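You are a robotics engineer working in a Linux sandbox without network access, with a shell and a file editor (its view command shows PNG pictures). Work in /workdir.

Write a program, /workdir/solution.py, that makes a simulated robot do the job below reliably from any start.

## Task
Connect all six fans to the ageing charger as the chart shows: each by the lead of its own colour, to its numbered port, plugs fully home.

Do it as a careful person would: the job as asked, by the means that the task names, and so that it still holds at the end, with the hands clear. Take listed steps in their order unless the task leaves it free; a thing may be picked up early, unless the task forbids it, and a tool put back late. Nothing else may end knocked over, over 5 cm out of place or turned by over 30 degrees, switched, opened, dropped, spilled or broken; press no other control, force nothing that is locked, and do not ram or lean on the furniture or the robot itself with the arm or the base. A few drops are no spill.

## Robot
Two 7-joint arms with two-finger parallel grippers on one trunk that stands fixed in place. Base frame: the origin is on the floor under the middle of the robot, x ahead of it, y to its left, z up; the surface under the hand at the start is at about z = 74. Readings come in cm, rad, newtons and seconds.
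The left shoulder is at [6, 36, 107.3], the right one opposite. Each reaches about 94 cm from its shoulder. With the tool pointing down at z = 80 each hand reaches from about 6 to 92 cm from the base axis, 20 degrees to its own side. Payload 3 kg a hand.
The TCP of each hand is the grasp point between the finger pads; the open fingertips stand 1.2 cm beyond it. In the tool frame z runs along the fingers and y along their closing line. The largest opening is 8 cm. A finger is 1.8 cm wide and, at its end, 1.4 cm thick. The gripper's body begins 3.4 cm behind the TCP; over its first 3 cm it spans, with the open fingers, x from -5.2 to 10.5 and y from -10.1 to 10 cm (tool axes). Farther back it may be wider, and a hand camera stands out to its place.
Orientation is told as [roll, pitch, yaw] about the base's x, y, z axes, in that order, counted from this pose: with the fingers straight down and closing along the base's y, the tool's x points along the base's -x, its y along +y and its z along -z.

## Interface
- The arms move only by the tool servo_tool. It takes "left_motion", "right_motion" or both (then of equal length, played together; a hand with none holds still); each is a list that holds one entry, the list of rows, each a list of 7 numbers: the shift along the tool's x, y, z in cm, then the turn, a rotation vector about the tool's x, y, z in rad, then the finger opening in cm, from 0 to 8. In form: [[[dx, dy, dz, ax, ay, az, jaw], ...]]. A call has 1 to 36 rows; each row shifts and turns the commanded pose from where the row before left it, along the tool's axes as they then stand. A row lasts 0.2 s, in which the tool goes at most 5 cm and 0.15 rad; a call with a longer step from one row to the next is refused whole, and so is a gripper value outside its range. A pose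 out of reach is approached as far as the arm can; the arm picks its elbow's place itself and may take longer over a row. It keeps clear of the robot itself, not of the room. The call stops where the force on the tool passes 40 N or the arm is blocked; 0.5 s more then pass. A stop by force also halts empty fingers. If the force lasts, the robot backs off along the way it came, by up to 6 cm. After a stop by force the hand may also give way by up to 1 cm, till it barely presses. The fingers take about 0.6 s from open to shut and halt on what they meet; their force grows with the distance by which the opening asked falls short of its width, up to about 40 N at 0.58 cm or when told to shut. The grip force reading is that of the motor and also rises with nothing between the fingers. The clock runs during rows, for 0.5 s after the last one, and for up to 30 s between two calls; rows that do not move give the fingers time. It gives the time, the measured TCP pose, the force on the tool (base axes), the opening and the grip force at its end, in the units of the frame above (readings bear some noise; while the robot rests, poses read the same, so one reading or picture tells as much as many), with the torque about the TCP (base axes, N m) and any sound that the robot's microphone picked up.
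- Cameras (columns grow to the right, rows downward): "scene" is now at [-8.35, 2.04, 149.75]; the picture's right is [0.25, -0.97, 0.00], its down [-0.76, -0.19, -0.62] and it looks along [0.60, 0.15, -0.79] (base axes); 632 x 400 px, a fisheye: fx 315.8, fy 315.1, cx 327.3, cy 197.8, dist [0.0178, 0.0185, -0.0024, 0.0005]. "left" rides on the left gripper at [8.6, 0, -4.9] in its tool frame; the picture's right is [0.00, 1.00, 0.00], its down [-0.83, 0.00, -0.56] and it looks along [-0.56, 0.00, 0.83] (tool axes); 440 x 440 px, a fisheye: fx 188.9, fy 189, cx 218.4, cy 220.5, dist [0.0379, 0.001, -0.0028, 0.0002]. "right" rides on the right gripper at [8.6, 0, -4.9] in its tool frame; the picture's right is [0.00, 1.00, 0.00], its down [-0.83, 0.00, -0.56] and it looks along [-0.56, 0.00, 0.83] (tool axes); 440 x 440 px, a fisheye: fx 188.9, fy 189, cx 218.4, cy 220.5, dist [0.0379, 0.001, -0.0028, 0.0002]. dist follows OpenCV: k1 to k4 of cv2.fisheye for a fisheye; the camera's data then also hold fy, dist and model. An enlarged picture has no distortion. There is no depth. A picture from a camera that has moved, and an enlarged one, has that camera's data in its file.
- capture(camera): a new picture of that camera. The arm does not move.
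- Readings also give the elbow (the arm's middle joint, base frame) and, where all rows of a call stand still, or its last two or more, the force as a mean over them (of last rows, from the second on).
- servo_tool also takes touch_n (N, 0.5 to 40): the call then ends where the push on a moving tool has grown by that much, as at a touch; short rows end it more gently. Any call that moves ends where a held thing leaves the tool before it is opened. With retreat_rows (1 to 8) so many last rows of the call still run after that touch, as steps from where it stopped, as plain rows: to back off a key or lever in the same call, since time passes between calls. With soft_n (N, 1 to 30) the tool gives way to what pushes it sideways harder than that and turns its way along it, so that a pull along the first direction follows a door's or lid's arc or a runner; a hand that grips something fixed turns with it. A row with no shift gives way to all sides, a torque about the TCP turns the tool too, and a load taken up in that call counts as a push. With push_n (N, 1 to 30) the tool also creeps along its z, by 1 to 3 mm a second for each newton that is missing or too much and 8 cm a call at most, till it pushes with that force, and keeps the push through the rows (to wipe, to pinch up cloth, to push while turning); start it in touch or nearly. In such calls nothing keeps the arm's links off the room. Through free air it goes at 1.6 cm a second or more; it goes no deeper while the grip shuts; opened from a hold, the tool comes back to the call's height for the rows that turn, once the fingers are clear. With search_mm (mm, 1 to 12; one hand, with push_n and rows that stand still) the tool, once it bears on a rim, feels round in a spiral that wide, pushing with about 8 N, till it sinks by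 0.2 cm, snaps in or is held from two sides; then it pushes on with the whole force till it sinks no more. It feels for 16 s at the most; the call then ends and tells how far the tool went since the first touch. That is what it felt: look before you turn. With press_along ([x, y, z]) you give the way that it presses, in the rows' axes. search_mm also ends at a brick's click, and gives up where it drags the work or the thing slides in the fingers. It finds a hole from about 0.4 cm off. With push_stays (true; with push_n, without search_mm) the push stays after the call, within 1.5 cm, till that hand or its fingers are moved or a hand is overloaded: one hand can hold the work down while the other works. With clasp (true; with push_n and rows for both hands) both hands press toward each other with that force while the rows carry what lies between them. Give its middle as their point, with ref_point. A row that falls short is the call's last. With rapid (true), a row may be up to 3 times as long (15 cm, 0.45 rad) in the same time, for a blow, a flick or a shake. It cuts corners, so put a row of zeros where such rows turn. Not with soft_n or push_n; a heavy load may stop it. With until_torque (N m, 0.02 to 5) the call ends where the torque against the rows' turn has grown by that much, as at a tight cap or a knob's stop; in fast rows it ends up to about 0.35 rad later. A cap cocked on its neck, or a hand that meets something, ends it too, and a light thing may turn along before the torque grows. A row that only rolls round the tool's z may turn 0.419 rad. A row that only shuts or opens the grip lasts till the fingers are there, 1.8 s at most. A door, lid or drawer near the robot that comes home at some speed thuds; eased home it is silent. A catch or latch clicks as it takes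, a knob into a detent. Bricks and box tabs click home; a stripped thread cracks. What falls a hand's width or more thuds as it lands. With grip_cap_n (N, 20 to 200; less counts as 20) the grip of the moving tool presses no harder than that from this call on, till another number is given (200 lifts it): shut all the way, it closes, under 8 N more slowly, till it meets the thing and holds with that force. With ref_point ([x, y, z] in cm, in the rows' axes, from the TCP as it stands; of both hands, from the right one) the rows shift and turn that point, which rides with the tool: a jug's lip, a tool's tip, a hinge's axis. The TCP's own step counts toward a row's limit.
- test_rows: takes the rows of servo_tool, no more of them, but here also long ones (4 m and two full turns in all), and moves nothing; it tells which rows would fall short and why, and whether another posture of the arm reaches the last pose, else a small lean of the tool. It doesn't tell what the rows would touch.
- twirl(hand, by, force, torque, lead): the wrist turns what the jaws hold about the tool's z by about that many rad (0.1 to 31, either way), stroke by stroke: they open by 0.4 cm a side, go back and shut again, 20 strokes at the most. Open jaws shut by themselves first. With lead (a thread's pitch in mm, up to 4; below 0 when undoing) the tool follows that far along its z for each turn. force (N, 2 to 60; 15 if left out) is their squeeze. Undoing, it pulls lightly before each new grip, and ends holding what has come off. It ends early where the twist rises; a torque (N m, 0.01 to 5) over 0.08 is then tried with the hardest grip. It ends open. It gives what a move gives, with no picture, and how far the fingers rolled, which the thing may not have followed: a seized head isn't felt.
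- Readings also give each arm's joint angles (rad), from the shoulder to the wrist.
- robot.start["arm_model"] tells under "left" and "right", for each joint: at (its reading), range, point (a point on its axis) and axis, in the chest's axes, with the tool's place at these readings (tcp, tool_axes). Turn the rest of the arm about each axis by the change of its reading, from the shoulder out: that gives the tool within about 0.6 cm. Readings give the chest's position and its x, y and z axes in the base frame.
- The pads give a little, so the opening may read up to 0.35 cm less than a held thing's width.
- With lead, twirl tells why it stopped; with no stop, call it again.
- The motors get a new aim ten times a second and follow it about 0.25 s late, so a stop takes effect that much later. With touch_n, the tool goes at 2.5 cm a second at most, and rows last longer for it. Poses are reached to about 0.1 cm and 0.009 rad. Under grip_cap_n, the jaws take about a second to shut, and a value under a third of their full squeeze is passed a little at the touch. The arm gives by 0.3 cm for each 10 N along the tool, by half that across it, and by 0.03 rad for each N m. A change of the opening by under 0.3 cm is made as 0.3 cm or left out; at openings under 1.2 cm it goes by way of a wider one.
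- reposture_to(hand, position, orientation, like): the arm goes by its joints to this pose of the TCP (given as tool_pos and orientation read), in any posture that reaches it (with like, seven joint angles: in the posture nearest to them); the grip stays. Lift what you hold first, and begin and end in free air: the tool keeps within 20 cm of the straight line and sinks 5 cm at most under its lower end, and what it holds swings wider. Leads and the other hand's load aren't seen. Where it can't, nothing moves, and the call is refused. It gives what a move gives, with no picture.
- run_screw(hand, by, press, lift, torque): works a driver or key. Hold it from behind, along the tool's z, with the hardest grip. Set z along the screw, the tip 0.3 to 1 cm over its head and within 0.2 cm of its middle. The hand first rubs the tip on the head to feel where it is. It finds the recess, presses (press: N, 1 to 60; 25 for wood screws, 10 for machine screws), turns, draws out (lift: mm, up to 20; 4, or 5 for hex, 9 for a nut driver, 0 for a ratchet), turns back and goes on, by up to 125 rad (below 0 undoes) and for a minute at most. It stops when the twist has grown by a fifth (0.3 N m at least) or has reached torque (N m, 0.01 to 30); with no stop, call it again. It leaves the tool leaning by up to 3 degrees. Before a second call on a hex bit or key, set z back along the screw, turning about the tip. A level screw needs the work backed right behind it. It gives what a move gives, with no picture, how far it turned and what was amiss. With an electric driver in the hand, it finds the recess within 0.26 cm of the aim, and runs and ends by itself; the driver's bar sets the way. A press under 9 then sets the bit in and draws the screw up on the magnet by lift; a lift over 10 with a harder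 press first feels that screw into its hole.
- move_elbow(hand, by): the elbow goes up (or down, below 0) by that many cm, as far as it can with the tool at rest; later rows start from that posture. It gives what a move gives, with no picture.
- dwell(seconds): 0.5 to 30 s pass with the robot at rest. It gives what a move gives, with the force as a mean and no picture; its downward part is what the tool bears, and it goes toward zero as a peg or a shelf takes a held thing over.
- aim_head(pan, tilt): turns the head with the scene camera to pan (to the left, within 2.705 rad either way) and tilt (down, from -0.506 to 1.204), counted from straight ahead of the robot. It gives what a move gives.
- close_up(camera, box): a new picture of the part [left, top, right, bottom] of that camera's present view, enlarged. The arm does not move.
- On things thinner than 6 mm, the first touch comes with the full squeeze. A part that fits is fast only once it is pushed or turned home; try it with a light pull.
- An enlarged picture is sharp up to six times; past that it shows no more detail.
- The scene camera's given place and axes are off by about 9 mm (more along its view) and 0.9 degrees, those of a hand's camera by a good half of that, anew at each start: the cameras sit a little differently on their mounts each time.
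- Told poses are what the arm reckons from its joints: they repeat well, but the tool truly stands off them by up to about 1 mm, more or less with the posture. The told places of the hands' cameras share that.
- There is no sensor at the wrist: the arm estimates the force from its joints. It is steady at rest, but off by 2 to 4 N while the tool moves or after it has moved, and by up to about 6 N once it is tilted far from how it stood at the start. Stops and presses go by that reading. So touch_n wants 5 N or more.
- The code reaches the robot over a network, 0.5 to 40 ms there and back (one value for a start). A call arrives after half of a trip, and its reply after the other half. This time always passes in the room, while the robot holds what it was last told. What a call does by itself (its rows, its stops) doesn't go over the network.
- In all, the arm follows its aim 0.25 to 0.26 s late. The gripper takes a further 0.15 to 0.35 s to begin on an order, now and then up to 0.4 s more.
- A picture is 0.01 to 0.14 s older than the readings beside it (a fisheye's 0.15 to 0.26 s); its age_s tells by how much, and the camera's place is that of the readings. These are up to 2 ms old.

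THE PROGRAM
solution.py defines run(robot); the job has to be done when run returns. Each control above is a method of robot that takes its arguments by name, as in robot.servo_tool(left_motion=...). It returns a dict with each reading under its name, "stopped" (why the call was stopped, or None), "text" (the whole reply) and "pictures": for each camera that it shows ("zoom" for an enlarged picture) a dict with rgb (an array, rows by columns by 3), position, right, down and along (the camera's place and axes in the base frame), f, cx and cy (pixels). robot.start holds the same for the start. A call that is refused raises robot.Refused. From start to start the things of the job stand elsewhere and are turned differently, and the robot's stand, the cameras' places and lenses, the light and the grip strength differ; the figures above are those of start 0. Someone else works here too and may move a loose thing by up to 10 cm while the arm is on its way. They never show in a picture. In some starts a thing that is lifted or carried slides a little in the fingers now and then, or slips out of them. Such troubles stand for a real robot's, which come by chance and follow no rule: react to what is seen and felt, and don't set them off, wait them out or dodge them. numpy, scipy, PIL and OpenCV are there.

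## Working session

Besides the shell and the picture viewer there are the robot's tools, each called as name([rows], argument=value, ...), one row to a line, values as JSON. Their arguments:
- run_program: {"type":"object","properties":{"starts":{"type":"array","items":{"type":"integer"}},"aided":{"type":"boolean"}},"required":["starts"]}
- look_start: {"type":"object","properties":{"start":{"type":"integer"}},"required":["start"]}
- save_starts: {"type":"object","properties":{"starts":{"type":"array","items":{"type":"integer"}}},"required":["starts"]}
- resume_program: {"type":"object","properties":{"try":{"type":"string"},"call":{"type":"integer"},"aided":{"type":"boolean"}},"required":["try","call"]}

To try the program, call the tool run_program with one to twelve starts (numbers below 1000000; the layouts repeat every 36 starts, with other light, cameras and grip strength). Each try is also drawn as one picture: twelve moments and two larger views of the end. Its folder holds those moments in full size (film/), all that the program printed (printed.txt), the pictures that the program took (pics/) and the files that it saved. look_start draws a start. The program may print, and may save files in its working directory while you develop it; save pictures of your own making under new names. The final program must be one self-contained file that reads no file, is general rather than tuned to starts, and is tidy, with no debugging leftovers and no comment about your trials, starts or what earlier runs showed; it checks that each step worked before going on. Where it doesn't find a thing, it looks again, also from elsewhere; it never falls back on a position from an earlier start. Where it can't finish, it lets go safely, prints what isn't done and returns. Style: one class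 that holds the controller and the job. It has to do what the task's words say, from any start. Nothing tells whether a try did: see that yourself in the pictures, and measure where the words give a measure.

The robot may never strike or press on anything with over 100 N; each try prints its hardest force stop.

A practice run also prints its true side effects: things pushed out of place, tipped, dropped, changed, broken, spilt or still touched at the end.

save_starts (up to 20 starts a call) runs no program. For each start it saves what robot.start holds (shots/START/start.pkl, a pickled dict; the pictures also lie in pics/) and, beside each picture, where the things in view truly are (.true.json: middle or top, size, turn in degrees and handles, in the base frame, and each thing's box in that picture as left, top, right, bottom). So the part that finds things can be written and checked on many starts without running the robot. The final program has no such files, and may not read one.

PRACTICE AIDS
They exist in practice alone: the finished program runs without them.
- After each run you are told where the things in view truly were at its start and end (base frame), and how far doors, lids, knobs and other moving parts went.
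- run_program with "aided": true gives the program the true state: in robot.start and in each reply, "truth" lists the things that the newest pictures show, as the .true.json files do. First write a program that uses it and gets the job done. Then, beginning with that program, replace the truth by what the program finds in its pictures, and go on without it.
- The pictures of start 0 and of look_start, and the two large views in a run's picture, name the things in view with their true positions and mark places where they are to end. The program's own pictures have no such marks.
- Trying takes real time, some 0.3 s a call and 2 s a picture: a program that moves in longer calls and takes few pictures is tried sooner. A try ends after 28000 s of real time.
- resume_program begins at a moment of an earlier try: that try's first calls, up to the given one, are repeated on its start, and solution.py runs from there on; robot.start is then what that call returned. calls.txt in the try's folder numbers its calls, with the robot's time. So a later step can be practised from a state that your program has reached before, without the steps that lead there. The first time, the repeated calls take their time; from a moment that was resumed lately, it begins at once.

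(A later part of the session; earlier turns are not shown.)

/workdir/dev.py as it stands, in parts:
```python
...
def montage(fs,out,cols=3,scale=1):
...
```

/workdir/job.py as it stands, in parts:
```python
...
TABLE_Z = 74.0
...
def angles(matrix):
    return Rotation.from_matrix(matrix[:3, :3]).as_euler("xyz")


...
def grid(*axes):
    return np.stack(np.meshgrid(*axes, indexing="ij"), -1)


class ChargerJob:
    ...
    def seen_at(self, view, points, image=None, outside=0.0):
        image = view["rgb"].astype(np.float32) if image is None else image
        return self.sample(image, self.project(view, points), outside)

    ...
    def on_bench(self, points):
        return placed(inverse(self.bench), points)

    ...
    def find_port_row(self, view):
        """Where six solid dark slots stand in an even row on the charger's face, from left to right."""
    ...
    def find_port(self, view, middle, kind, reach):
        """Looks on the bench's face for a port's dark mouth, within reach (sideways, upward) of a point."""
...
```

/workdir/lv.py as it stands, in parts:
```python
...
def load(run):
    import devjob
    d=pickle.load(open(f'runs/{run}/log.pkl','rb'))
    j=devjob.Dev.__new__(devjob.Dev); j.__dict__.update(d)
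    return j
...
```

```bash
cd /workdir && cat src/60_insert.py src/70_job.py; cat devtail.py t3.py t7.py brief.py mv.py lv.py
```

```text
    # ---------------------------------------------------------------- plugging in

    def holding(self, hand, kind):
        return -0.36 < self.state[hand + "_grip_width"] - PLUG_SIZE[kind][1] < 0.08

    @staticmethod
    def overlap(kind, held):
        """The length of a plug, from its rear, that the fingers reach along."""
        return FINGER_WIDTH / 2 + PLUG_SIZE[kind][0] / 2 - held[0, 3]

    def measure_held(self, hand, key, held, port):
        """Looks at the held plug and its port; returns its pose in the hand (None if it isn't there) and the view."""
        kind = key[1]
        corners = self.box(self.hand_pose(hand) @ held, [-2.8, 2.2], [-1.6, 1.6], [-0.8, 0.8])
        view = self.close_up(hand, np.concatenate([corners, self.box(port, [0], [-1.2, 1.2], [-0.8, 0.8])]))
        fingers, gap = view["hand"], self.state[hand + "_grip_width"]

        def hidden(points):
            rays = view["pose"][:3, 3] + (points - view["pose"][:3, 3]) * np.linspace(0.6, 1, 60)[:, None, None]
            x, y, z = np.moveaxis(placed(inverse(fingers), rays), -1, 0)
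            return ((np.abs(x) < 1.0) & (z > -1.3) & (np.abs(y) - gap / 2 > np.where(z < PAD_TOP, -0.1, 0.7))).any(0)

        best = None, 0.25
        for slide in (0, -0.5, -1, 0.4):
            guess, overlap = fingers @ held @ pose(x=slide), self.overlap(kind, held) - slide
            like = self.likeness(view, guess, key)
            if like is not None and best[1] < 0.85:
                roll = 0.01 if gap < PLUG_SIZE[kind][1] - 0.05 else 0.1
                trust = [0.15, 0.05, 0.04, roll, 0.025, np.interp(overlap, [0.5, 1], [0.06, 0.005])]
                pivot = (overlap - PLUG_SIZE[kind][0]) / 2
                plug, share = self.fit_plug([view], [like], guess, kind, trust, hidden, pivot)
                if share > best[1] + 0.15:
                    best = inverse(fingers) @ plug, share
                elif best[0] is None:
                    best = held, best[1]
        self.note("held", best[1], gap, *((best[0][:3, 3], angles(best[0])) if best[0] is not None else ()), "prior", held[:3, 3], angles(held))
        self.note("keep", dict(held=held, fit=held if best[0] is None else best[0], key=key))
        return best[0], view

    def push_on(self, hand, goal, first, limit, rim=-np.inf):
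        """Pushes toward a pose in short steps, steering against the arm's give, till a plug snaps in or meets the rim.

        Returns the depth that it reached before the push grew hard enough to slide a plug in the fingers.
        """
        ahead, trim, hardest, gently = self.bench[:3, 0], np.zeros(3), 0, first
        self.snapped = False
        for depth in np.arange(first, 1.9, 0.25):
            force = self.force(hand)
            miss = (goal - self.hand_pose(hand))[:3, 3] + 0.02 * (force - np.clip(force, -3, 3))
            trim += 0.75 * (miss - ahead * (miss @ ahead))
            stopped = self.move(hand, pose(*ahead * depth + trim) @ goal, step=0.13, settle=1, pressing=True)
            reached, hardest = (self.hand_pose(hand) - goal)[:3, 3] @ ahead, max(hardest, -self.force(hand) @ ahead)
            self.note("step", depth, (inverse(goal) @ self.hand_pose(hand))[:3, 3], angles(inverse(goal) @ self.hand_pose(hand))[1], self.force(hand), self.snapped)
            if hardest < 20:
                gently = reached
            too_hard = hardest > (11.5 if reached < rim else limit)
            if stopped or too_hard or reached > 0.45 or (self.snapped and depth > 0.5):
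                break
        self.note("push", [gently, hardest], (inverse(goal) @ self.hand_pose(hand))[:3, 3], self.force(hand), "snap" if self.snapped else None)
        self.move(hand, pose(*ahead * (reached + 0.15)) @ goal, step=0.5, settle=1, pressing=True)
        return gently

    def push_in(self, hand, key, held, port):
        """Pushes the held plug into the port from just before it; returns whether it is in far enough to stay."""
        metal = METAL[key[1]]
        goal = port @ pose(x=-PLUG_SIZE[key[1]][0] / 2) @ inverse(held)

        def at(depth):
            return pose(*port[:3, 0] * depth) @ goal

        self.move(hand, at(-metal - 0.5), step=0.8, settle=2)
        depth = self.push_on(hand, goal, -metal, 25, 0.18 - metal)
        if self.snapped or (key[1] == "wide" and depth > -0.5):
            return True
        self.move(hand, at(-metal - 1.5), step=0.5, settle=1, pressing=True)
        return False

    def withdraw(self, hand, key):
        """Slides the fingers off the plug in its port, presses it home if it has not snapped in yet, and rises."""
        opening = PLUG_SIZE[key[1]][1] + (0.2 if self.has_neighbour(key) else 0.6)
        self.set_jaw(hand, max(self.state[hand + "_grip_width"] + 0.33, opening))
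        if self.has_neighbour(key) or not self.snapped:
            back = placed(inverse(self.behind(key, 0.9)), self.aim[hand][:3, 3])[0]
            self.move(hand, self.drawn_back(self.aim[hand], back), step=0.4, settle=1, pressing=True)
            if not self.snapped:
                self.press_back(hand, key, True)
                self.in_doubt |= not self.snapped
        self.rise(hand)

    def fit_to_push(self, key, held):
        most = 0.65 if self.has_neighbour(key) else 2.3
        return np.abs(angles(held)).max() < 0.23 and 0.15 < self.overlap(key[1], held) < most

    def plug_in(self, hand, key, held):
        """Takes the held plug to its port and pushes it in; returns whether it is home."""
        kind = key[1]
        port = self.bench @ self.ports[key]
        standoff = port @ pose(x=-2.1 - METAL[kind] - PLUG_SIZE[kind][0] / 2)
        if self.move(hand, lifted(standoff @ inverse(held), CARRY_HEIGHT), step=3):
            return False
        for rise in (0.08, 0.25, -0.08):
            if self.move(hand, standoff @ inverse(held), step=1.5, settle=STILL) or not self.holding(hand, kind):
                return False
            held, view = self.measure_held(hand, key, held, port)
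            if held is None or not self.fit_to_push(key, held):
                return False
            mouth = self.find_port(view, port[:3, 3], kind, (0.35, 0.3))
            self.note("mouth", None if mouth is None else mouth - port[:3, 3])
            shift = np.zeros(3) if mouth is None else mouth - port[:3, 3]
            if self.push_in(hand, key, held, pose(*shift) @ port @ pose(z=rise)):
                self.withdraw(hand, key)
                return True
        return False

    def behind(self, key, gap):
        """The pose of the hand with the fingers that far behind a plug in its port."""
        return self.home(key) @ pose(-PLUG_SIZE[key[1]][0] / 2 - FINGER_WIDTH / 2 - gap, 0, 0.8)

    def press_back(self, hand, key, firmly):
        """Presses on the back of a plug in its port, with a finger either side of its sleeve."""
        self.move(hand, self.behind(key, 0.9), step=0.4, settle=1, pressing=True)
        self.set_jaw(hand, 0.72)
        self.note("pressing", key)
        self.push_on(hand, self.behind(key, 0), -0.25, 27 if firmly else 12)
        self.move(hand, self.behind(key, 0.7), step=0.6, settle=1, pressing=True)
        self.set_jaw(hand, 1.4)

    def press_home(self, hand, key, plug):
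        """Comes down astride the cable of a plug that was seen at this pose in its port, and presses it home."""
        self.use(hand)
        self.presses[key] += 1
        cable = placed(plug, [-PLUG_SIZE[key[1]][0] / 2 - FINGER_WIDTH / 2 - 1, 0, 0])
        before = pose(*cable, yaw=angles(self.bench)[2]) @ pose(z=0.8)
        way = self.raised(hand, SAFE_HEIGHT), lifted(before, SAFE_HEIGHT), before @ pose(z=2.5)
        if not (self.move(hand, *way, jaw=1.6) or self.move(hand, before, step=0.4, touch_n=7, settle=1)):
            self.press_back(hand, key, self.seat_error(key, plug)[0] > 0.14)
        self.rise(hand)

    def seat_error(self, key, plug):
        """How far a plug stands out of its port, how far beside its middle, and how far it is askew."""
        off, nose = inverse(self.home(key)) @ plug, [PLUG_SIZE[key[1]][0] / 2, 0, 0]
        front = placed(off, nose) - nose
        return -front[0] - RECESS[key[1]], np.abs(front[1:]).max(), np.abs(angles(off)[1:]).max()

    def fit_seated(self, views, key):
        """The pose of a plug in its port, judged by its rear; None if it isn't there."""
        home = self.home(key)
        likes = [self.likeness(view, home, key) for view in views]
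        if any(like is None for like in likes):
            return None
        for out in (0, 0.55):
            plug, share = self.fit_plug(views, likes, home @ pose(x=-out), key[1], [0.3, 0.1, 0.1, 0.05, 0.1, 0.1],
                                        lambda points: placed(inverse(home), points)[:, 0] > 0.3)
            self.note("seat", key, share, placed(inverse(home) @ plug, [PLUG_SIZE[key[1]][0] / 2, 0, 0]) - [PLUG_SIZE[key[1]][0] / 2, 0, 0], angles(inverse(home) @ plug))
            if share > 0.5 and self.seat_error(key, plug)[1] < 0.5:
                return plug
        return None

    def check_group(self, keys, ports, distance, sides):
        """Looks at the plugs in a group of ports and marks those that need a press; returns those it doesn't see."""
        middle = np.mean(ports, 0) - [1.5, 0, 0]
        hand = min(HANDS, key=lambda hand: self.overreach(hand, self.bench @ pose(*middle)))
        self.use(hand)
        views, unseen = [], []
        for aside in sides:
            self.hover(hand, placed(self.bench, [-distance, middle[1] + aside, 18]))
            views.append(self.close_up(hand, [self.box(self.home(key), [-3, 2], [-2, 2], [0]) for key in keys]))
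        for key in keys:
            plug = self.fit_seated(views, key)
            if plug is None:
                unseen.append(key)
                continue
            out, _, askew = self.seat_error(key, plug)
            if max(out - 0.14, askew - 0.08) > 0.04 * self.presses[key]:
                self.slack[key] = hand, plug
        return unseen

    def check_ports(self):
        """Looks at all plugs that should be in, twice where in doubt; a missing one will be sought below its port."""
        self.slack, self.in_doubt = {}, False
        for ports in (FAN_PORTS[:3], CHARGER_PORTS[:3], CHARGER_PORTS[3:], FAN_PORTS[3:]):
            keys = [key for key in self.seated if tuple(self.ports[key][:3, 3]) in ports]
            for distance, sides in ((6, (-4, 4)), (10, (-7, 7))):
                if keys:
                    keys = self.check_group(keys, ports, distance, sides)
            for key in keys:
                self.seated.remove(key)
                self.plugs[key] = levelled(self.home(key) @ pose(x=-2), 0.4)

    # ---------------------------------------------------------------- the job

    def choose_hand(self, key):
        def cost(hand):
            grip = levelled(self.plugs[key], LAY_HEIGHT) @ pose(x=self.holds_for(key)[0])
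            pick, port = self.overreach(hand, grip), self.overreach(hand, self.home(key))
            faults = 40 * (self.unable.get(key) == hand) + 20 * (pick > 0.8)
            faults += 15 * (not self.wrist_turns(hand, grip)) + 10 * (not self.reaches_port(hand, key))
            return faults + max(pick, port, -4) - 1.5 * (hand == self.active) + 0.01 * port

        return min(HANDS, key=cost)

    def hindrance(self, key, other):
        """How much plugging in one plug will drag another about, or hang a cable in the way of taking it."""
        port, plug = self.ports[key][:2, 3], inverse(self.bench) @ self.plugs[key]
        way = placed(plug, [-20, 0, 0])[:2] - port
        share = np.linspace(0, 1, 25)[:, None]
        end = way * 22 / np.linalg.norm(way)
        cable = port + (1 - share) ** 2 * [-3, 0] + 2 * share * (1 - share) * [-13, 0] + share ** 2 * end
        grip = placed(inverse(self.bench) @ self.plugs[other], [-1, 0, 0])[:2]
        gap = np.linalg.norm(cable - grip, axis=1).min()
        hangs = np.exp(-(gap / 3.5) ** 2) * np.interp(grip[0], [-14, -9], [2.5, 0.7])
        if key[0] == other[0]:
            drags = 0.13 * max(abs(port[1] - plug[1, 3]) - 5, 0) + 0.3 * (key[1] == "wide")
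        else:
            drags = 0.3 * ((grip[1] - port[1]) * (grip[1] - plug[1, 3]) < 0)
        return hangs + drags * np.interp(grip[0], [-13, -7], [0.8, 1.5])

    def next_plug(self):
        """The first plug of the order that hangs the fewest cables over plugs that are still loose."""
        keys = frozenset(key for key in self.plugs if self.attempts[key] < ATTEMPTS)
        hindrance = {pair: self.hindrance(*pair) for pair in itertools.permutations(keys, 2)}
        neighbours = {key: self.neighbours(key) for key in keys}

        def cost(first, rest):
            hemmed_in = len(neighbours[first] - rest) == 2
            return sum(hindrance[first, other] for other in rest - {first}) + 0.3 * hemmed_in + least(rest - {first})

        @functools.lru_cache(None)
        def least(rest):
            return min((cost(first, rest) for first in rest), default=0)

        def bother(key):
            other_hand = self.choose_hand(key) != self.active
            return cost(key, keys) + 0.03 * other_hand + 0.7 * max(self.attempts[key] - 3, 0)

        return min(sorted(keys), default=None, key=bother)

    def search_table(self):
        """Looks over the table while a loose plug's place is unknown."""
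        for hand in sorted(HANDS, key=lambda hand: hand != self.active):
            if len(self.plugs) + len(self.seated) < len(self.ports):
                self.map_leads(self.look_over(hand))

    def connect(self, key):
        """Makes one attempt at a plug: puts it in, or lays it where it is easier to take."""
        self.attempts[key] += 1
        views, hand = self.inspect(key), self.active
        if views is None:
            return
        if np.linalg.norm((self.plugs[key] - self.home(key))[:3, 3]) < 1:
            return self.seat(key)
        course, others = self.surroundings(views, key)
        self.note("keep", dict(plug=self.plugs[key], key=key, seated=set(self.seated)))
        grip = self.choose_grip(hand, key, course, others)
        self.unable[key] = None if grip else hand
        if grip is None:
            return
        along, target, opening, direct = grip
        rest = levelled(target, LAY_HEIGHT) if direct else self.free_spot(hand, key, target)
        if not self.take(hand, key, target, opening, others):
            self.barred[key].append(along)
            return self.let_go(hand)
        lying = inverse(self.hand_pose(hand)) @ self.plugs[key]
        yaw = np.interp(self.overlap(key[1], lying), [0.5, 1], [angles(lying)[2], 0])
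        held = pose(lying[0, 3], np.sin(yaw), lying[2, 3], pitch=angles(lying)[1], yaw=yaw)
        self.note("took", self.state[hand + "_grip_width"], held[:3, 3])
        ready = direct and self.holding(hand, key[1]) and self.fit_to_push(key, held)
        if not self.lift_out(hand, key, others) and ready and self.plug_in(hand, key, held):
            return self.seat(key)
        self.barred[key] = self.barred[key] + [along] if direct else []
        if self.state[hand + "_grip_width"] < 0.12:
            del self.plugs[key]
            return self.let_go(hand)
        self.plugs[key] = levelled(rest @ pose(x=self.trail(key, target)), 0.4)
        self.lay_down(hand, rest)

    def seat(self, key):
        self.seated.add(key)
        del self.plugs[key]

    def unfinished(self):
        return [key for key in itertools.product(COLOURS, ENDS) if key not in self.seated or key in self.slack]

    def work(self):
        """Presses home what is slack, plugs in all that is loose, and checks the ports."""
        for key, (hand, plug) in self.slack.items():
            self.press_home(hand, key, plug)
        self.search_table()
        while (key := self.next_plug()) is not None:
            self.note("=====", key)
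            self.connect(key)
            if self.in_doubt:
                self.check_ports()
            self.search_table()
        self.check_ports()

    def put_down(self, hand):
        """Leaves whatever the hand holds on the table before the bench."""
        if self.jaw[hand] == 0 and self.state[hand + "_grip_width"] > 0.12:
            self.move(hand, self.drawn_back(self.aim[hand], 2), step=1)
            self.lay_down(hand, levelled(self.aim[hand], LAY_HEIGHT))
        else:
            self.let_go(hand)

    def guarded(self, step):
        """Runs a step of the job; if that breaks off, the hand at work lets go safely."""
        try:
            return step()
        except Exception as trouble:
            self.note("TROUBLE", __import__("traceback").format_exc())
            print(f"A step broke off: {trouble!r}")
                self.put_down(self.active)
            return False

    def run(self):
        if any(self.guarded(self.survey) for _ in range(3)):
            for _ in range(ROUNDS):
                if any(self.attempts[key] < ATTEMPTS for key in self.unfinished()):
                    self.guarded(self.work)
        if self.active:
            self.guarded(functools.partial(self.park, self.active))
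        for colour, kind in self.unfinished():
            print(f"Not done: the {colour} lead is not fully home in {'the charger' if kind == 'wide' else 'its fan'}.")
        if not self.unfinished():
            print("All six fans are connected as the chart shows.")


import pickle, time, zlib, base64, copy
np.set_printoptions(precision=3, suppress=True, linewidth=200)


class Dev(ChargerJob):
    def __init__(self, robot):
        super().__init__(robot)
        self.calls = 0
        self.begin(robot)

    def begin(self, robot):
        self.robot, self.state = robot, robot.start
        self.log, self.snaps, self.tag = [], {}, ""
        self.out = open("notes.txt", "w")

    @classmethod
    def resumed(cls, robot, blob):
        job = cls.__new__(cls)
        job.__dict__.update(pickle.loads(zlib.decompress(base64.b64decode(blob))))
        job.begin(robot)
        return job

    def snap(self):
        data = {k: v for k, v in self.__dict__.items() if k not in ("robot", "note", "out", "log", "snaps", "state", "survey")}
        data["lens"] = {h: dict(l, rgb=np.zeros_like(l["rgb"])) for h, l in self.lens.items()}
        self.snaps[self.calls] = base64.b64encode(zlib.compress(pickle.dumps(data))).decode()

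    def call(self, control, **arguments):
        self.calls += 1
        stopped = super().call(control, **arguments)
        if self.state.get("heard") and "snap" not in str(self.state["heard"]):
            self.note("heard", self.state["heard"])
        if stopped:
            self.note("stopped", stopped[:18], "LIMIT" if "limit" in stopped else "touch" if "as much" in stopped else stopped[18:150], arguments.get("touch_n"))
            if "blocked" in stopped and self.active:
                self.note("joints", self.state[self.active + "_joint angles"], self.state[self.active + "_elbow"])
        return stopped

    def note(self, *items):
        if items[0] == "keep":
            return self.log[-1].update(items[1])
        if items[0] == "=====":
            self.tag = " ".join(items[1])
            items += (self.state["left_elbow"][2], self.state["right_elbow"][2])
            self.snap()
        self.out.write(" ".join(map(str, [f"{self.state['t']:.0f} #{self.calls}", *[round(float(i), 3) if isinstance(i, (float, np.floating)) else i for i in items]])) + '\n')
        self.out.flush()

    def as_view(self, camera, picture):
        view = super().as_view(camera, picture)
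        self.calls += 1
        self.log.append(dict(view, tag=self.tag, bench=self.bench, t=self.state["t"], call=self.calls, width=self.state.get(camera + "_grip_width")))
        return view

    def dump(self):
        data = {k: v for k, v in self.__dict__.items() if k not in ("robot", "note", "out")}
        pickle.dump(data, open("log.pkl", "wb"))


def run(robot):
    job = Dev(robot)
    t0 = time.time()
    try:
        job.tag = "survey"
        job.run()
        job.tag = "end"
        job.close_up("scene", job.box(job.bench, [-30, 5], [-36, 36], [0]), job.capture("scene"))
        print("seated", len(job.seated), "attempts", sum(job.attempts.values()), "real", round(time.time() - t0))
    finally:
        job.dump()


def run(robot):
    job = Dev.resumed(robot, BLOB)
    job.survey = lambda: True
    job.posture = {"left": [0.269, -0.077, 0.087, 2.147, 0.007, 1.07, 0.353], "right": [0.045, -0.096, 0.054, 2.204, 0.005, 1.035, 0.098]}
    t0 = time.time()
    try:
        job.run()
        job.tag = "end"
        job.close_up("scene", job.box(job.bench, [-30, 5], [-36, 36], [0]), job.capture("scene"))
        print("seated", len(job.seated), "attempts", sum(job.attempts.values()), "real", round(time.time() - t0))
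    finally:
        del job.survey
        job.dump()
# brief.py run : one line per attempt
import sys,re,glob
ALL='-a' in sys.argv
def show(cur):
    t=' '.join(cur)
    if t and (ALL or re.search(r'FAIL|\+|lay|\[|seat|NOMOUTH|down',t) or not t.endswith('ok')): print(t)
for run in [a for a in sys.argv[1:] if a!='-a']:
    if '_' not in run: run=sorted(glob.glob(f'runs/*_start{run}'))[-1][5:]
    print('##',run); cur=[]
    def num(t): return [float(x) for x in re.findall(r"-?\d+\.\d*(?:e-?\d+)?",t)]
    def f(t,idx,d=2):
        v=num(t); return ' '.join(f"{v[i]:.{d}f}" for i in idx if i<len(v))
    for l in open(f'runs/{run}/notes.txt'):
        w=l.split()
        if len(w)<3 or not w[1].startswith('#'): continue
        k=w[2]; rest=' '.join(w[3:]).replace('np.float64','').replace('np.','')
        if k=='=====':
            show(cur)
            cur=[w[1],re.sub(r"[(),'\d.]",'',rest).strip().replace('narrow','N').replace('wide','W')]
        elif k=='inspect': cur.append(f"{w[5][0].upper()} s{f(rest,[0])} @{f(rest,[1,2,3],1)} rpy {f(rest,[4,5,6],1)}")
        elif k=='grip': cur.append(f"| g {f(rest,[0,1,2],1)}{'' if 'True' in rest else ' INDIRECT'}"+(f" skew{f(rest,[6],1)}" if len(num(rest))>6 and abs(num(rest)[6])>.1 else ''))
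        elif k=='entry': cur+=[] if rest=='None' else [f"entry {f(rest,[0,1],1)}"]
        elif k=='down': cur+=[f"down {f(rest,[3,4,5])}"] if max(abs(x) for x in num(rest)[3:])>0.12 else []
        elif k=='took': cur.append(f"w{f(rest,[0])}")
        elif k=='held': cur.append(f"| h s{f(rest,[0])} {f(rest,[2,4])} rpy {f(rest,[5,6,7])}")
        elif k=='mouth': cur+=['NOMOUTH'] if rest=='None' else []
        elif k=='push': cur.append((f"{f(rest,[2])}{' snap' if 'snap' in rest else ''}]" if cur[-1].startswith('[press') and not cur[-1].endswith(']') else f"| p {f(rest,[0,2])} {f(rest,[1],0)}N "+('ok' if 'snap' in rest else 'FAIL')))
        elif k=='pressing': cur.append(f"[press {w[3][2:5]}{w[4][1]}")
        elif k=='step': pass
        elif k=='pads': cur+=[f'[PADS {f(rest,[0,1])}]'] if max(num(rest)[:2])>0.03 else []
        elif k=='unhook': cur+=[f'unhook{f(rest,[0],1)}'] if abs(num(rest)[0])>0.1 else []
        elif k=='press': cur.append(f"[press {w[3][2:5]}{w[4][1]} {f(rest,[0])}{' snap' if 'snap' in rest else ''}]")
        elif k=='harder': cur.append('+')
        elif k=='anchor': cur.append(f"anchor {f(rest,[0,1,2],0)}{' tangled' if 'True' in rest else ''}")
        elif k=='lay': cur.append(f"| lay {f(rest,[0,1,3],1)}")
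        elif k=='seat':
            v=num(rest)
            if v[0]<0.7 or abs(v[1])>0.14 or max(abs(v[5]),abs(v[6]))>0.125: cur.append(f"\n     {w[1]} seat {w[3][2:-2]} {w[4][1]} s{f(rest,[0,1,2,3,5,6])}")
        elif k in('calibrate','fans'): pass
        else: cur.append(f"[{w[1]} {k} {rest[:70]}]".replace('stopped stopped in','stop'))
    show(cur)
# mv.py run size cols call,call,... | tagprefix[:slice]
import sys,pickle,numpy as np,cv2,glob,os
from PIL import Image
run,size,cols,sel=sys.argv[1],int(sys.argv[2]),int(sys.argv[3]),sys.argv[4]
if '_' not in run: run=sorted(glob.glob(f'runs/*_start{run}'))[-1][5:]
calls=[l.split() for l in open(f'runs/{run}/calls.txt')]
pics=sorted(glob.glob(f'runs/{run}/pics/*.png'),key=lambda f:int(os.path.basename(f).split('_')[0]))
pics=[f for f in pics if not os.path.basename(f).startswith('000')]
shots=[int(c[0]) for c in calls if c[3] in('close_up','capture')]
by=dict(zip(shots[-len(pics):],pics))
want=[]
for s in sel.split(','):
    if '-' in s: a,b=map(int,s.split('-')); want+=[c for c in by if a<=c<=b]
    else: want.append(max(c for c in by if c<=int(s)))
ims=[]
for c in want:
    im=np.array(Image.open(by[c]).convert('RGB')); k=size/max(im.shape[:2])
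    im=cv2.resize(im,None,fx=k,fy=k,interpolation=cv2.INTER_AREA if k<1 else cv2.INTER_CUBIC)
    cv2.putText(im,str(c),(4,14),0,0.5,(255,255,0),1,cv2.LINE_AA); ims.append(im)
from dev import montage
montage(ims,'tmp/m.png',cols=cols); print(run,want,len(shots),len(pics))
import pickle,glob,numpy as np,importlib,sys
from dev import montage
def load(run):
    import devjob
    d=pickle.load(open(f'runs/{run}/log.pkl','rb'))
    j=devjob.Dev.__new__(devjob.Dev); j.__dict__.update(d)
    return j
def views(j,tag,cam=None): return [v for v in j.log if v['tag'].startswith(tag) and cam in (None,v['camera'])]
import json,cv2
def truth(s):
    th={}
    for f in glob.glob(f'shots/{s}/pics/*.true.json'):
        for t in json.load(open(f))['things']: th[t['name']]=t
    return th
def draw(j,v,plug,kind,like=None):
    im=v['rgb'].copy() if like is None else np.dstack([(np.clip(like,0,1)*255).astype(np.uint8)]*3).copy()
    from devjob import placed
    pts,n=j.outline(v,plug,kind)
    for p in j.project(v,placed(plug,pts)): cv2.circle(im,(int(round(p[0]*16)),int(round(p[1]*16))),12,(255,0,0),-1,cv2.LINE_AA,4)
    return im
```

```bash
cd /workdir && cat runs/045_start371/notes.txt | cut -c1-220; cat runs/045_start371/printed.txt | head -20; python3 mv.py 045_start371 420 4 1-34
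```

```text
24 #19 calibrate left 6 0.256 [67.593  2.071 74.001] -0.009 [-0.    -0.19   0.161] [0.001 0.006 0.007]
31 #22 calibrate right 6 0.147 [67.496  1.825 74.   ] -0.001 [ 0.001 -0.114  0.097] [-0.     0.003  0.004]
33 #24 calibrate right 6 0.16 [67.872  1.828 74.   ] -0.002 [-0.083  0.084  0.387] [-0.002  0.003  0.004]
36 #26 calibrate right 6 0.153 [67.831  1.833 74.   ] -0.002 [-0.084  0.072  0.356] [-0.001  0.003  0.004]
38 #28 calibrate right 6 0.169 [67.82   1.845 74.001] -0.004 [-0.039  0.033  0.34 ] [-0.003  0.001  0.005]
41 #30 calibrate right 3 0.192 [67.827  1.85  74.002] -0.002 [-0.056  0.042  0.339] [-0.003  0.002  0.004]
64 #49 calibrate left 6 0.105 [67.99   2.025 74.   ] -0.003 [-0.     0.069 -0.058] [-0.     0.     0.001]
72 #52 calibrate right 6 0.084 [67.478  1.835 74.   ] -0.0 [-0.    -0.118  0.1  ] [-0.     0.003  0.003]
74 #54 calibrate right 6 0.074 [67.845  1.805 74.   ] -0.0 [-0.105  0.077  0.369] [-0.001  0.003  0.003]
77 #56 calibrate right 6 0.109 [67.823  1.823 73.999] -0.002 [-0.086  0.064  0.346] [-0.001  0.002  0.004]
79 #58 calibrate right 6 0.117 [67.828  1.805 73.999] -0.004 [-0.078  0.045  0.349] [-0.003  0.     0.005]
82 #60 calibrate right 3 0.125 [67.832  1.802 73.999] -0.003 [-0.095  0.049  0.345] [-0.003  0.001  0.004]
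105 #79 calibrate left 6 0.439 [67.348  2.021 74.001] -0.0 [ 0.001 -0.375  0.312] [0.002 0.    0.   ]
112 #82 calibrate right 6 0.017 [67.486  1.829 74.   ] 0.0 [ 0.    -0.099  0.084] [-0.     0.003  0.003]
115 #84 calibrate right 6 0.057 [67.848  1.839 74.   ] -0.001 [-0.081  0.111  0.371] [-0.     0.003  0.003]
117 #86 calibrate right 6 0.083 [67.849  1.851 74.   ] -0.003 [-0.037  0.111  0.368] [-0.     0.001  0.005]
120 #88 calibrate right 6 0.119 [67.837  1.849 74.   ] -0.005 [-0.016  0.08   0.355] [-0.002 -0.     0.006]
123 #90 calibrate right 3 0.133 [67.844  1.852 74.   ] -0.003 [-0.042  0.088  0.353] [-0.002  0.001  0.005]
Not done: the blue lead is not fully home in the charger.
Not done: the blue lead is not fully home in its fan.
Not done: the yellow lead is not fully home in the charger.
Not done: the yellow lead is not fully home in its fan.
Not done: the green lead is not fully home in the charger.
Not done: the green lead is not fully home in its fan.
Not done: the purple lead is not fully home in the charger.
Not done: the purple lead is not fully home in its fan.
Not done: the white lead is not fully home in the charger.
Not done: the white lead is not fully home in its fan.
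Not done: the pink lead is not fully home in the charger.
Not done: the pink lead is not fully home in its fan.
seated 0 attempts 0 real 130
045_start371 [4, 5, 7, 9, 11, 13, 15, 17, 19, 22, 24, 26, 28, 30, 34] 44 44
```

View /workdir/tmp/m.png

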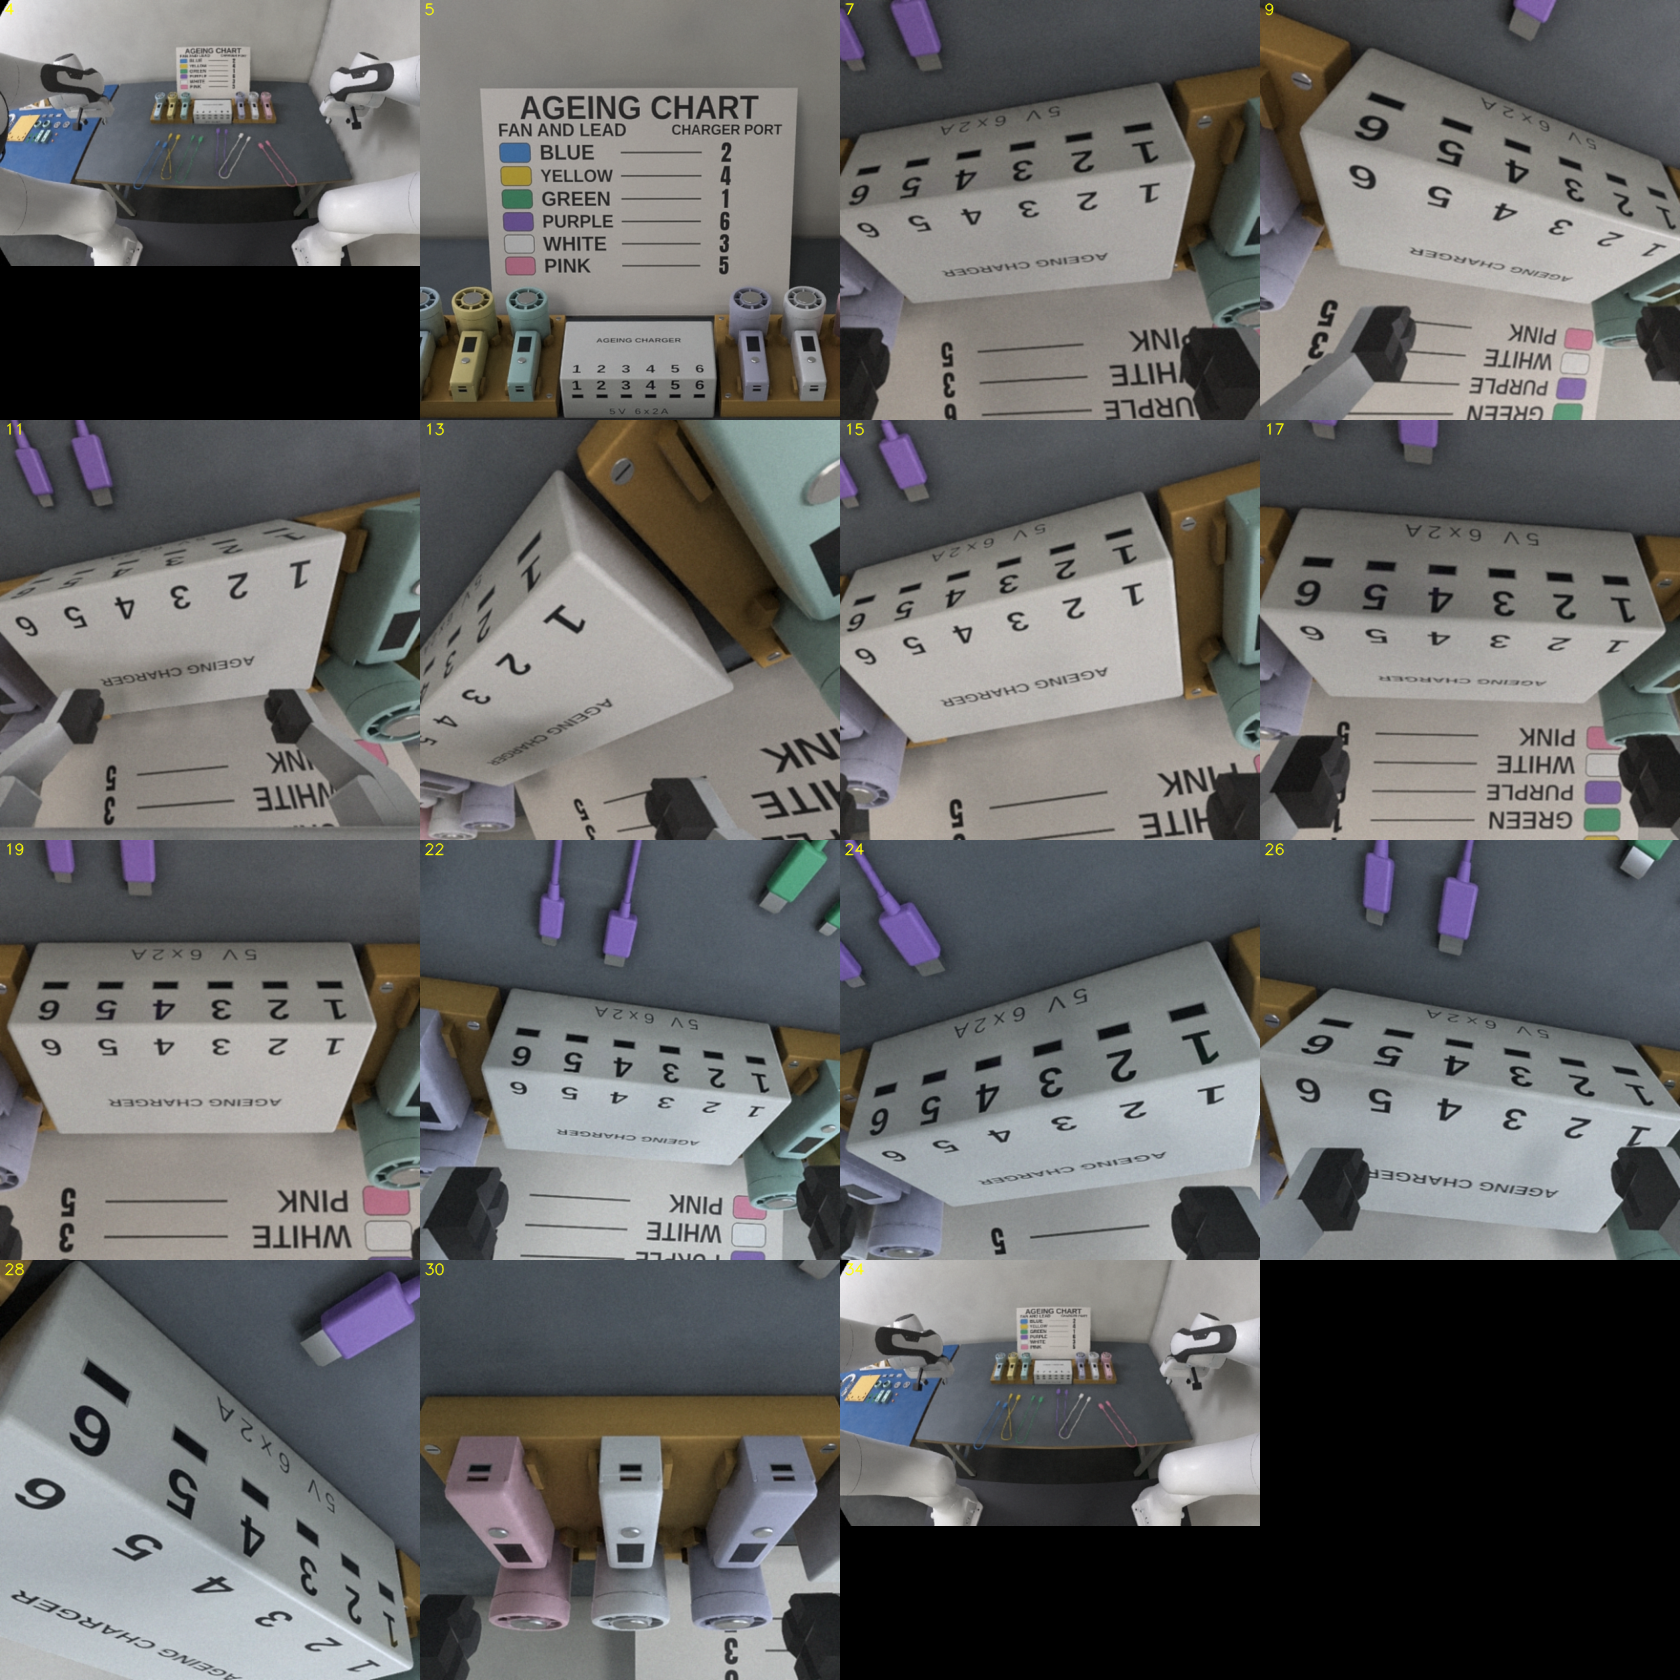

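```bash
cd /workdir && cat > tmp/a371.py <<'E'
from lv import *; from devjob import *
j=load('045_start371')
for v in j.log[:16]:
    print(v['call'],v['camera'],None if v['bench'] is None else (v['bench'][:3,3],angles(v['bench'])[2]))
    if v['camera']!='scene':
        j.bench=v['bench']
        row=j.find_port_row(v)
        print('   row',len(row), [None if (p:=j.find_port(v,g,'wide',(0.5,0.3))) is None else np.round(j.on_bench(p)[1:],2) for g in row])
E
PYTHONPATH=$PYTHONPATH:. python3 tmp/a371.py
```

```text
4 scene None
5 scene (array([73.,  3., 74.]), np.float64(0.0))
7 left (array([73.,  3., 74.]), np.float64(0.0))
   row 0 []
9 left (array([73.,  3., 74.]), np.float64(0.0))
   row 0 []
11 left (array([73.,  3., 74.]), np.float64(0.0))
   row 0 []
13 left (array([73.,  3., 74.]), np.float64(0.0))
   row 0 []
15 left (array([73.,  3., 74.]), np.float64(0.0))
   row 0 []
17 left (array([73.,  3., 74.]), np.float64(0.0))
   row 0 []
19 left (array([73.,  3., 74.]), np.float64(0.0))
   row 6 [array([ 8.35, -1.54]), array([ 4.44, -1.54]), array([ 0.52, -1.55]), array([-3.06, -1.55]), array([-7.32, -1.56]), array([-11.26,  -1.55])]
22 right (array([67.593,  2.071, 74.001]), np.float64(-0.00888296790905835))
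   row 6 [array([7.27, 3.99]), array([4.24, 4.03]), array([1.22, 4.06]), array([-1.81,  4.09]), array([-4.82,  4.13]), array([-7.82,  4.16])]
24 right (array([67.496,  1.825, 74.   ]), np.float64(-0.0013465171045206003))
   row 6 [array([7.71, 4.07]), array([4.72, 4.07]), array([1.74, 4.06]), array([-1.24,  4.06]), array([-4.23,  4.06]), array([-7.22,  4.06])]
26 right (array([67.872,  1.828, 74.   ]), np.float64(-0.0018656245828365173))
   row 6 [array([7.56, 3.97]), array([4.56, 3.97]), array([1.55, 3.97]), array([-1.46,  3.97]), array([-4.46,  3.96]), array([-7.46,  3.96])]
28 right (array([67.831,  1.833, 74.   ]), np.float64(-0.0018888018583503076))
   row 6 [array([7.53, 3.94]), array([4.52, 3.95]), array([1.52, 3.95]), array([-1.48,  3.96]), array([-4.48,  3.97]), array([-7.48,  3.98])]
30 right (array([67.82 ,  1.845, 74.001]), np.float64(-0.003939167158486295))
   row 0 []
34 scene (array([67.827,  1.85 , 74.002]), np.float64(-0.002313904122699943))
35 scene (array([73. ,  2.5, 74. ]), np.float64(0.0))
```

```bash
cd /workdir && cat tmp/r4.py; cat > tmp/a371b.py <<'E'
from lv import *; from devjob import *
j=load('045_start371')
v=j.log[0]
xs, ys, cell = np.arange(25, 115, 0.5), np.arange(-70, 70, 0.5), 0.5
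rgb = j.seen_at(v, grid(xs, ys, [TABLE_Z + 3.0])[:, :, 0]) + 4
table = np.median(rgb[(xs > 45) & (xs < 85)][:, np.abs(ys) < 45], (0, 1))
print(table)
red, green, blue = np.moveaxis(rgb / table, -1, 0)
wood = np.clip((0.7 - blue / red) / 0.2, 0, 1) * np.clip((0.92 - green / red) / 0.12, 0, 1) * (green > blue)
a=np.clip(rgb*1.3,0,255).astype(np.uint8); b=np.dstack([(wood*255).astype(np.uint8)]*3)
ims=[]
for im in (a,b):
    im=cv2.resize(np.ascontiguousarray(im[::-1,::-1]),None,fx=4,fy=4,interpolation=cv2.INTER_NEAREST)
    for x in (68,73): cv2.line(im,(0,int((115-x)*8)),(2000,int((115-x)*8)),(255,0,0),1)
    ims.append(im[150:550])
montage(ims,'tmp/m.png',cols=1)
E
PYTHONPATH=$PYTHONPATH:. python3 tmp/a371b.py
```

```text
from lv import *
from devjob import *
data=pickle.load(open('tmp/scenes.pkl','rb'))
j=ChargerJob.__new__(ChargerJob)
out={}
for r,s,p in data:
    v=dict(p,pose=ChargerJob.told_pose(p))
    b=j.find_racks(v)
    out.setdefault(s%36,[]).append(None if b is None else (round(b[0,3],1),round(b[1,3],1),round(np.degrees(angles(b)[2]))))
for k in sorted(out): print(k,[tuple(map(float,o)) if o else None for o in out[k]])
[81.707 83.902 87.25 ]
```

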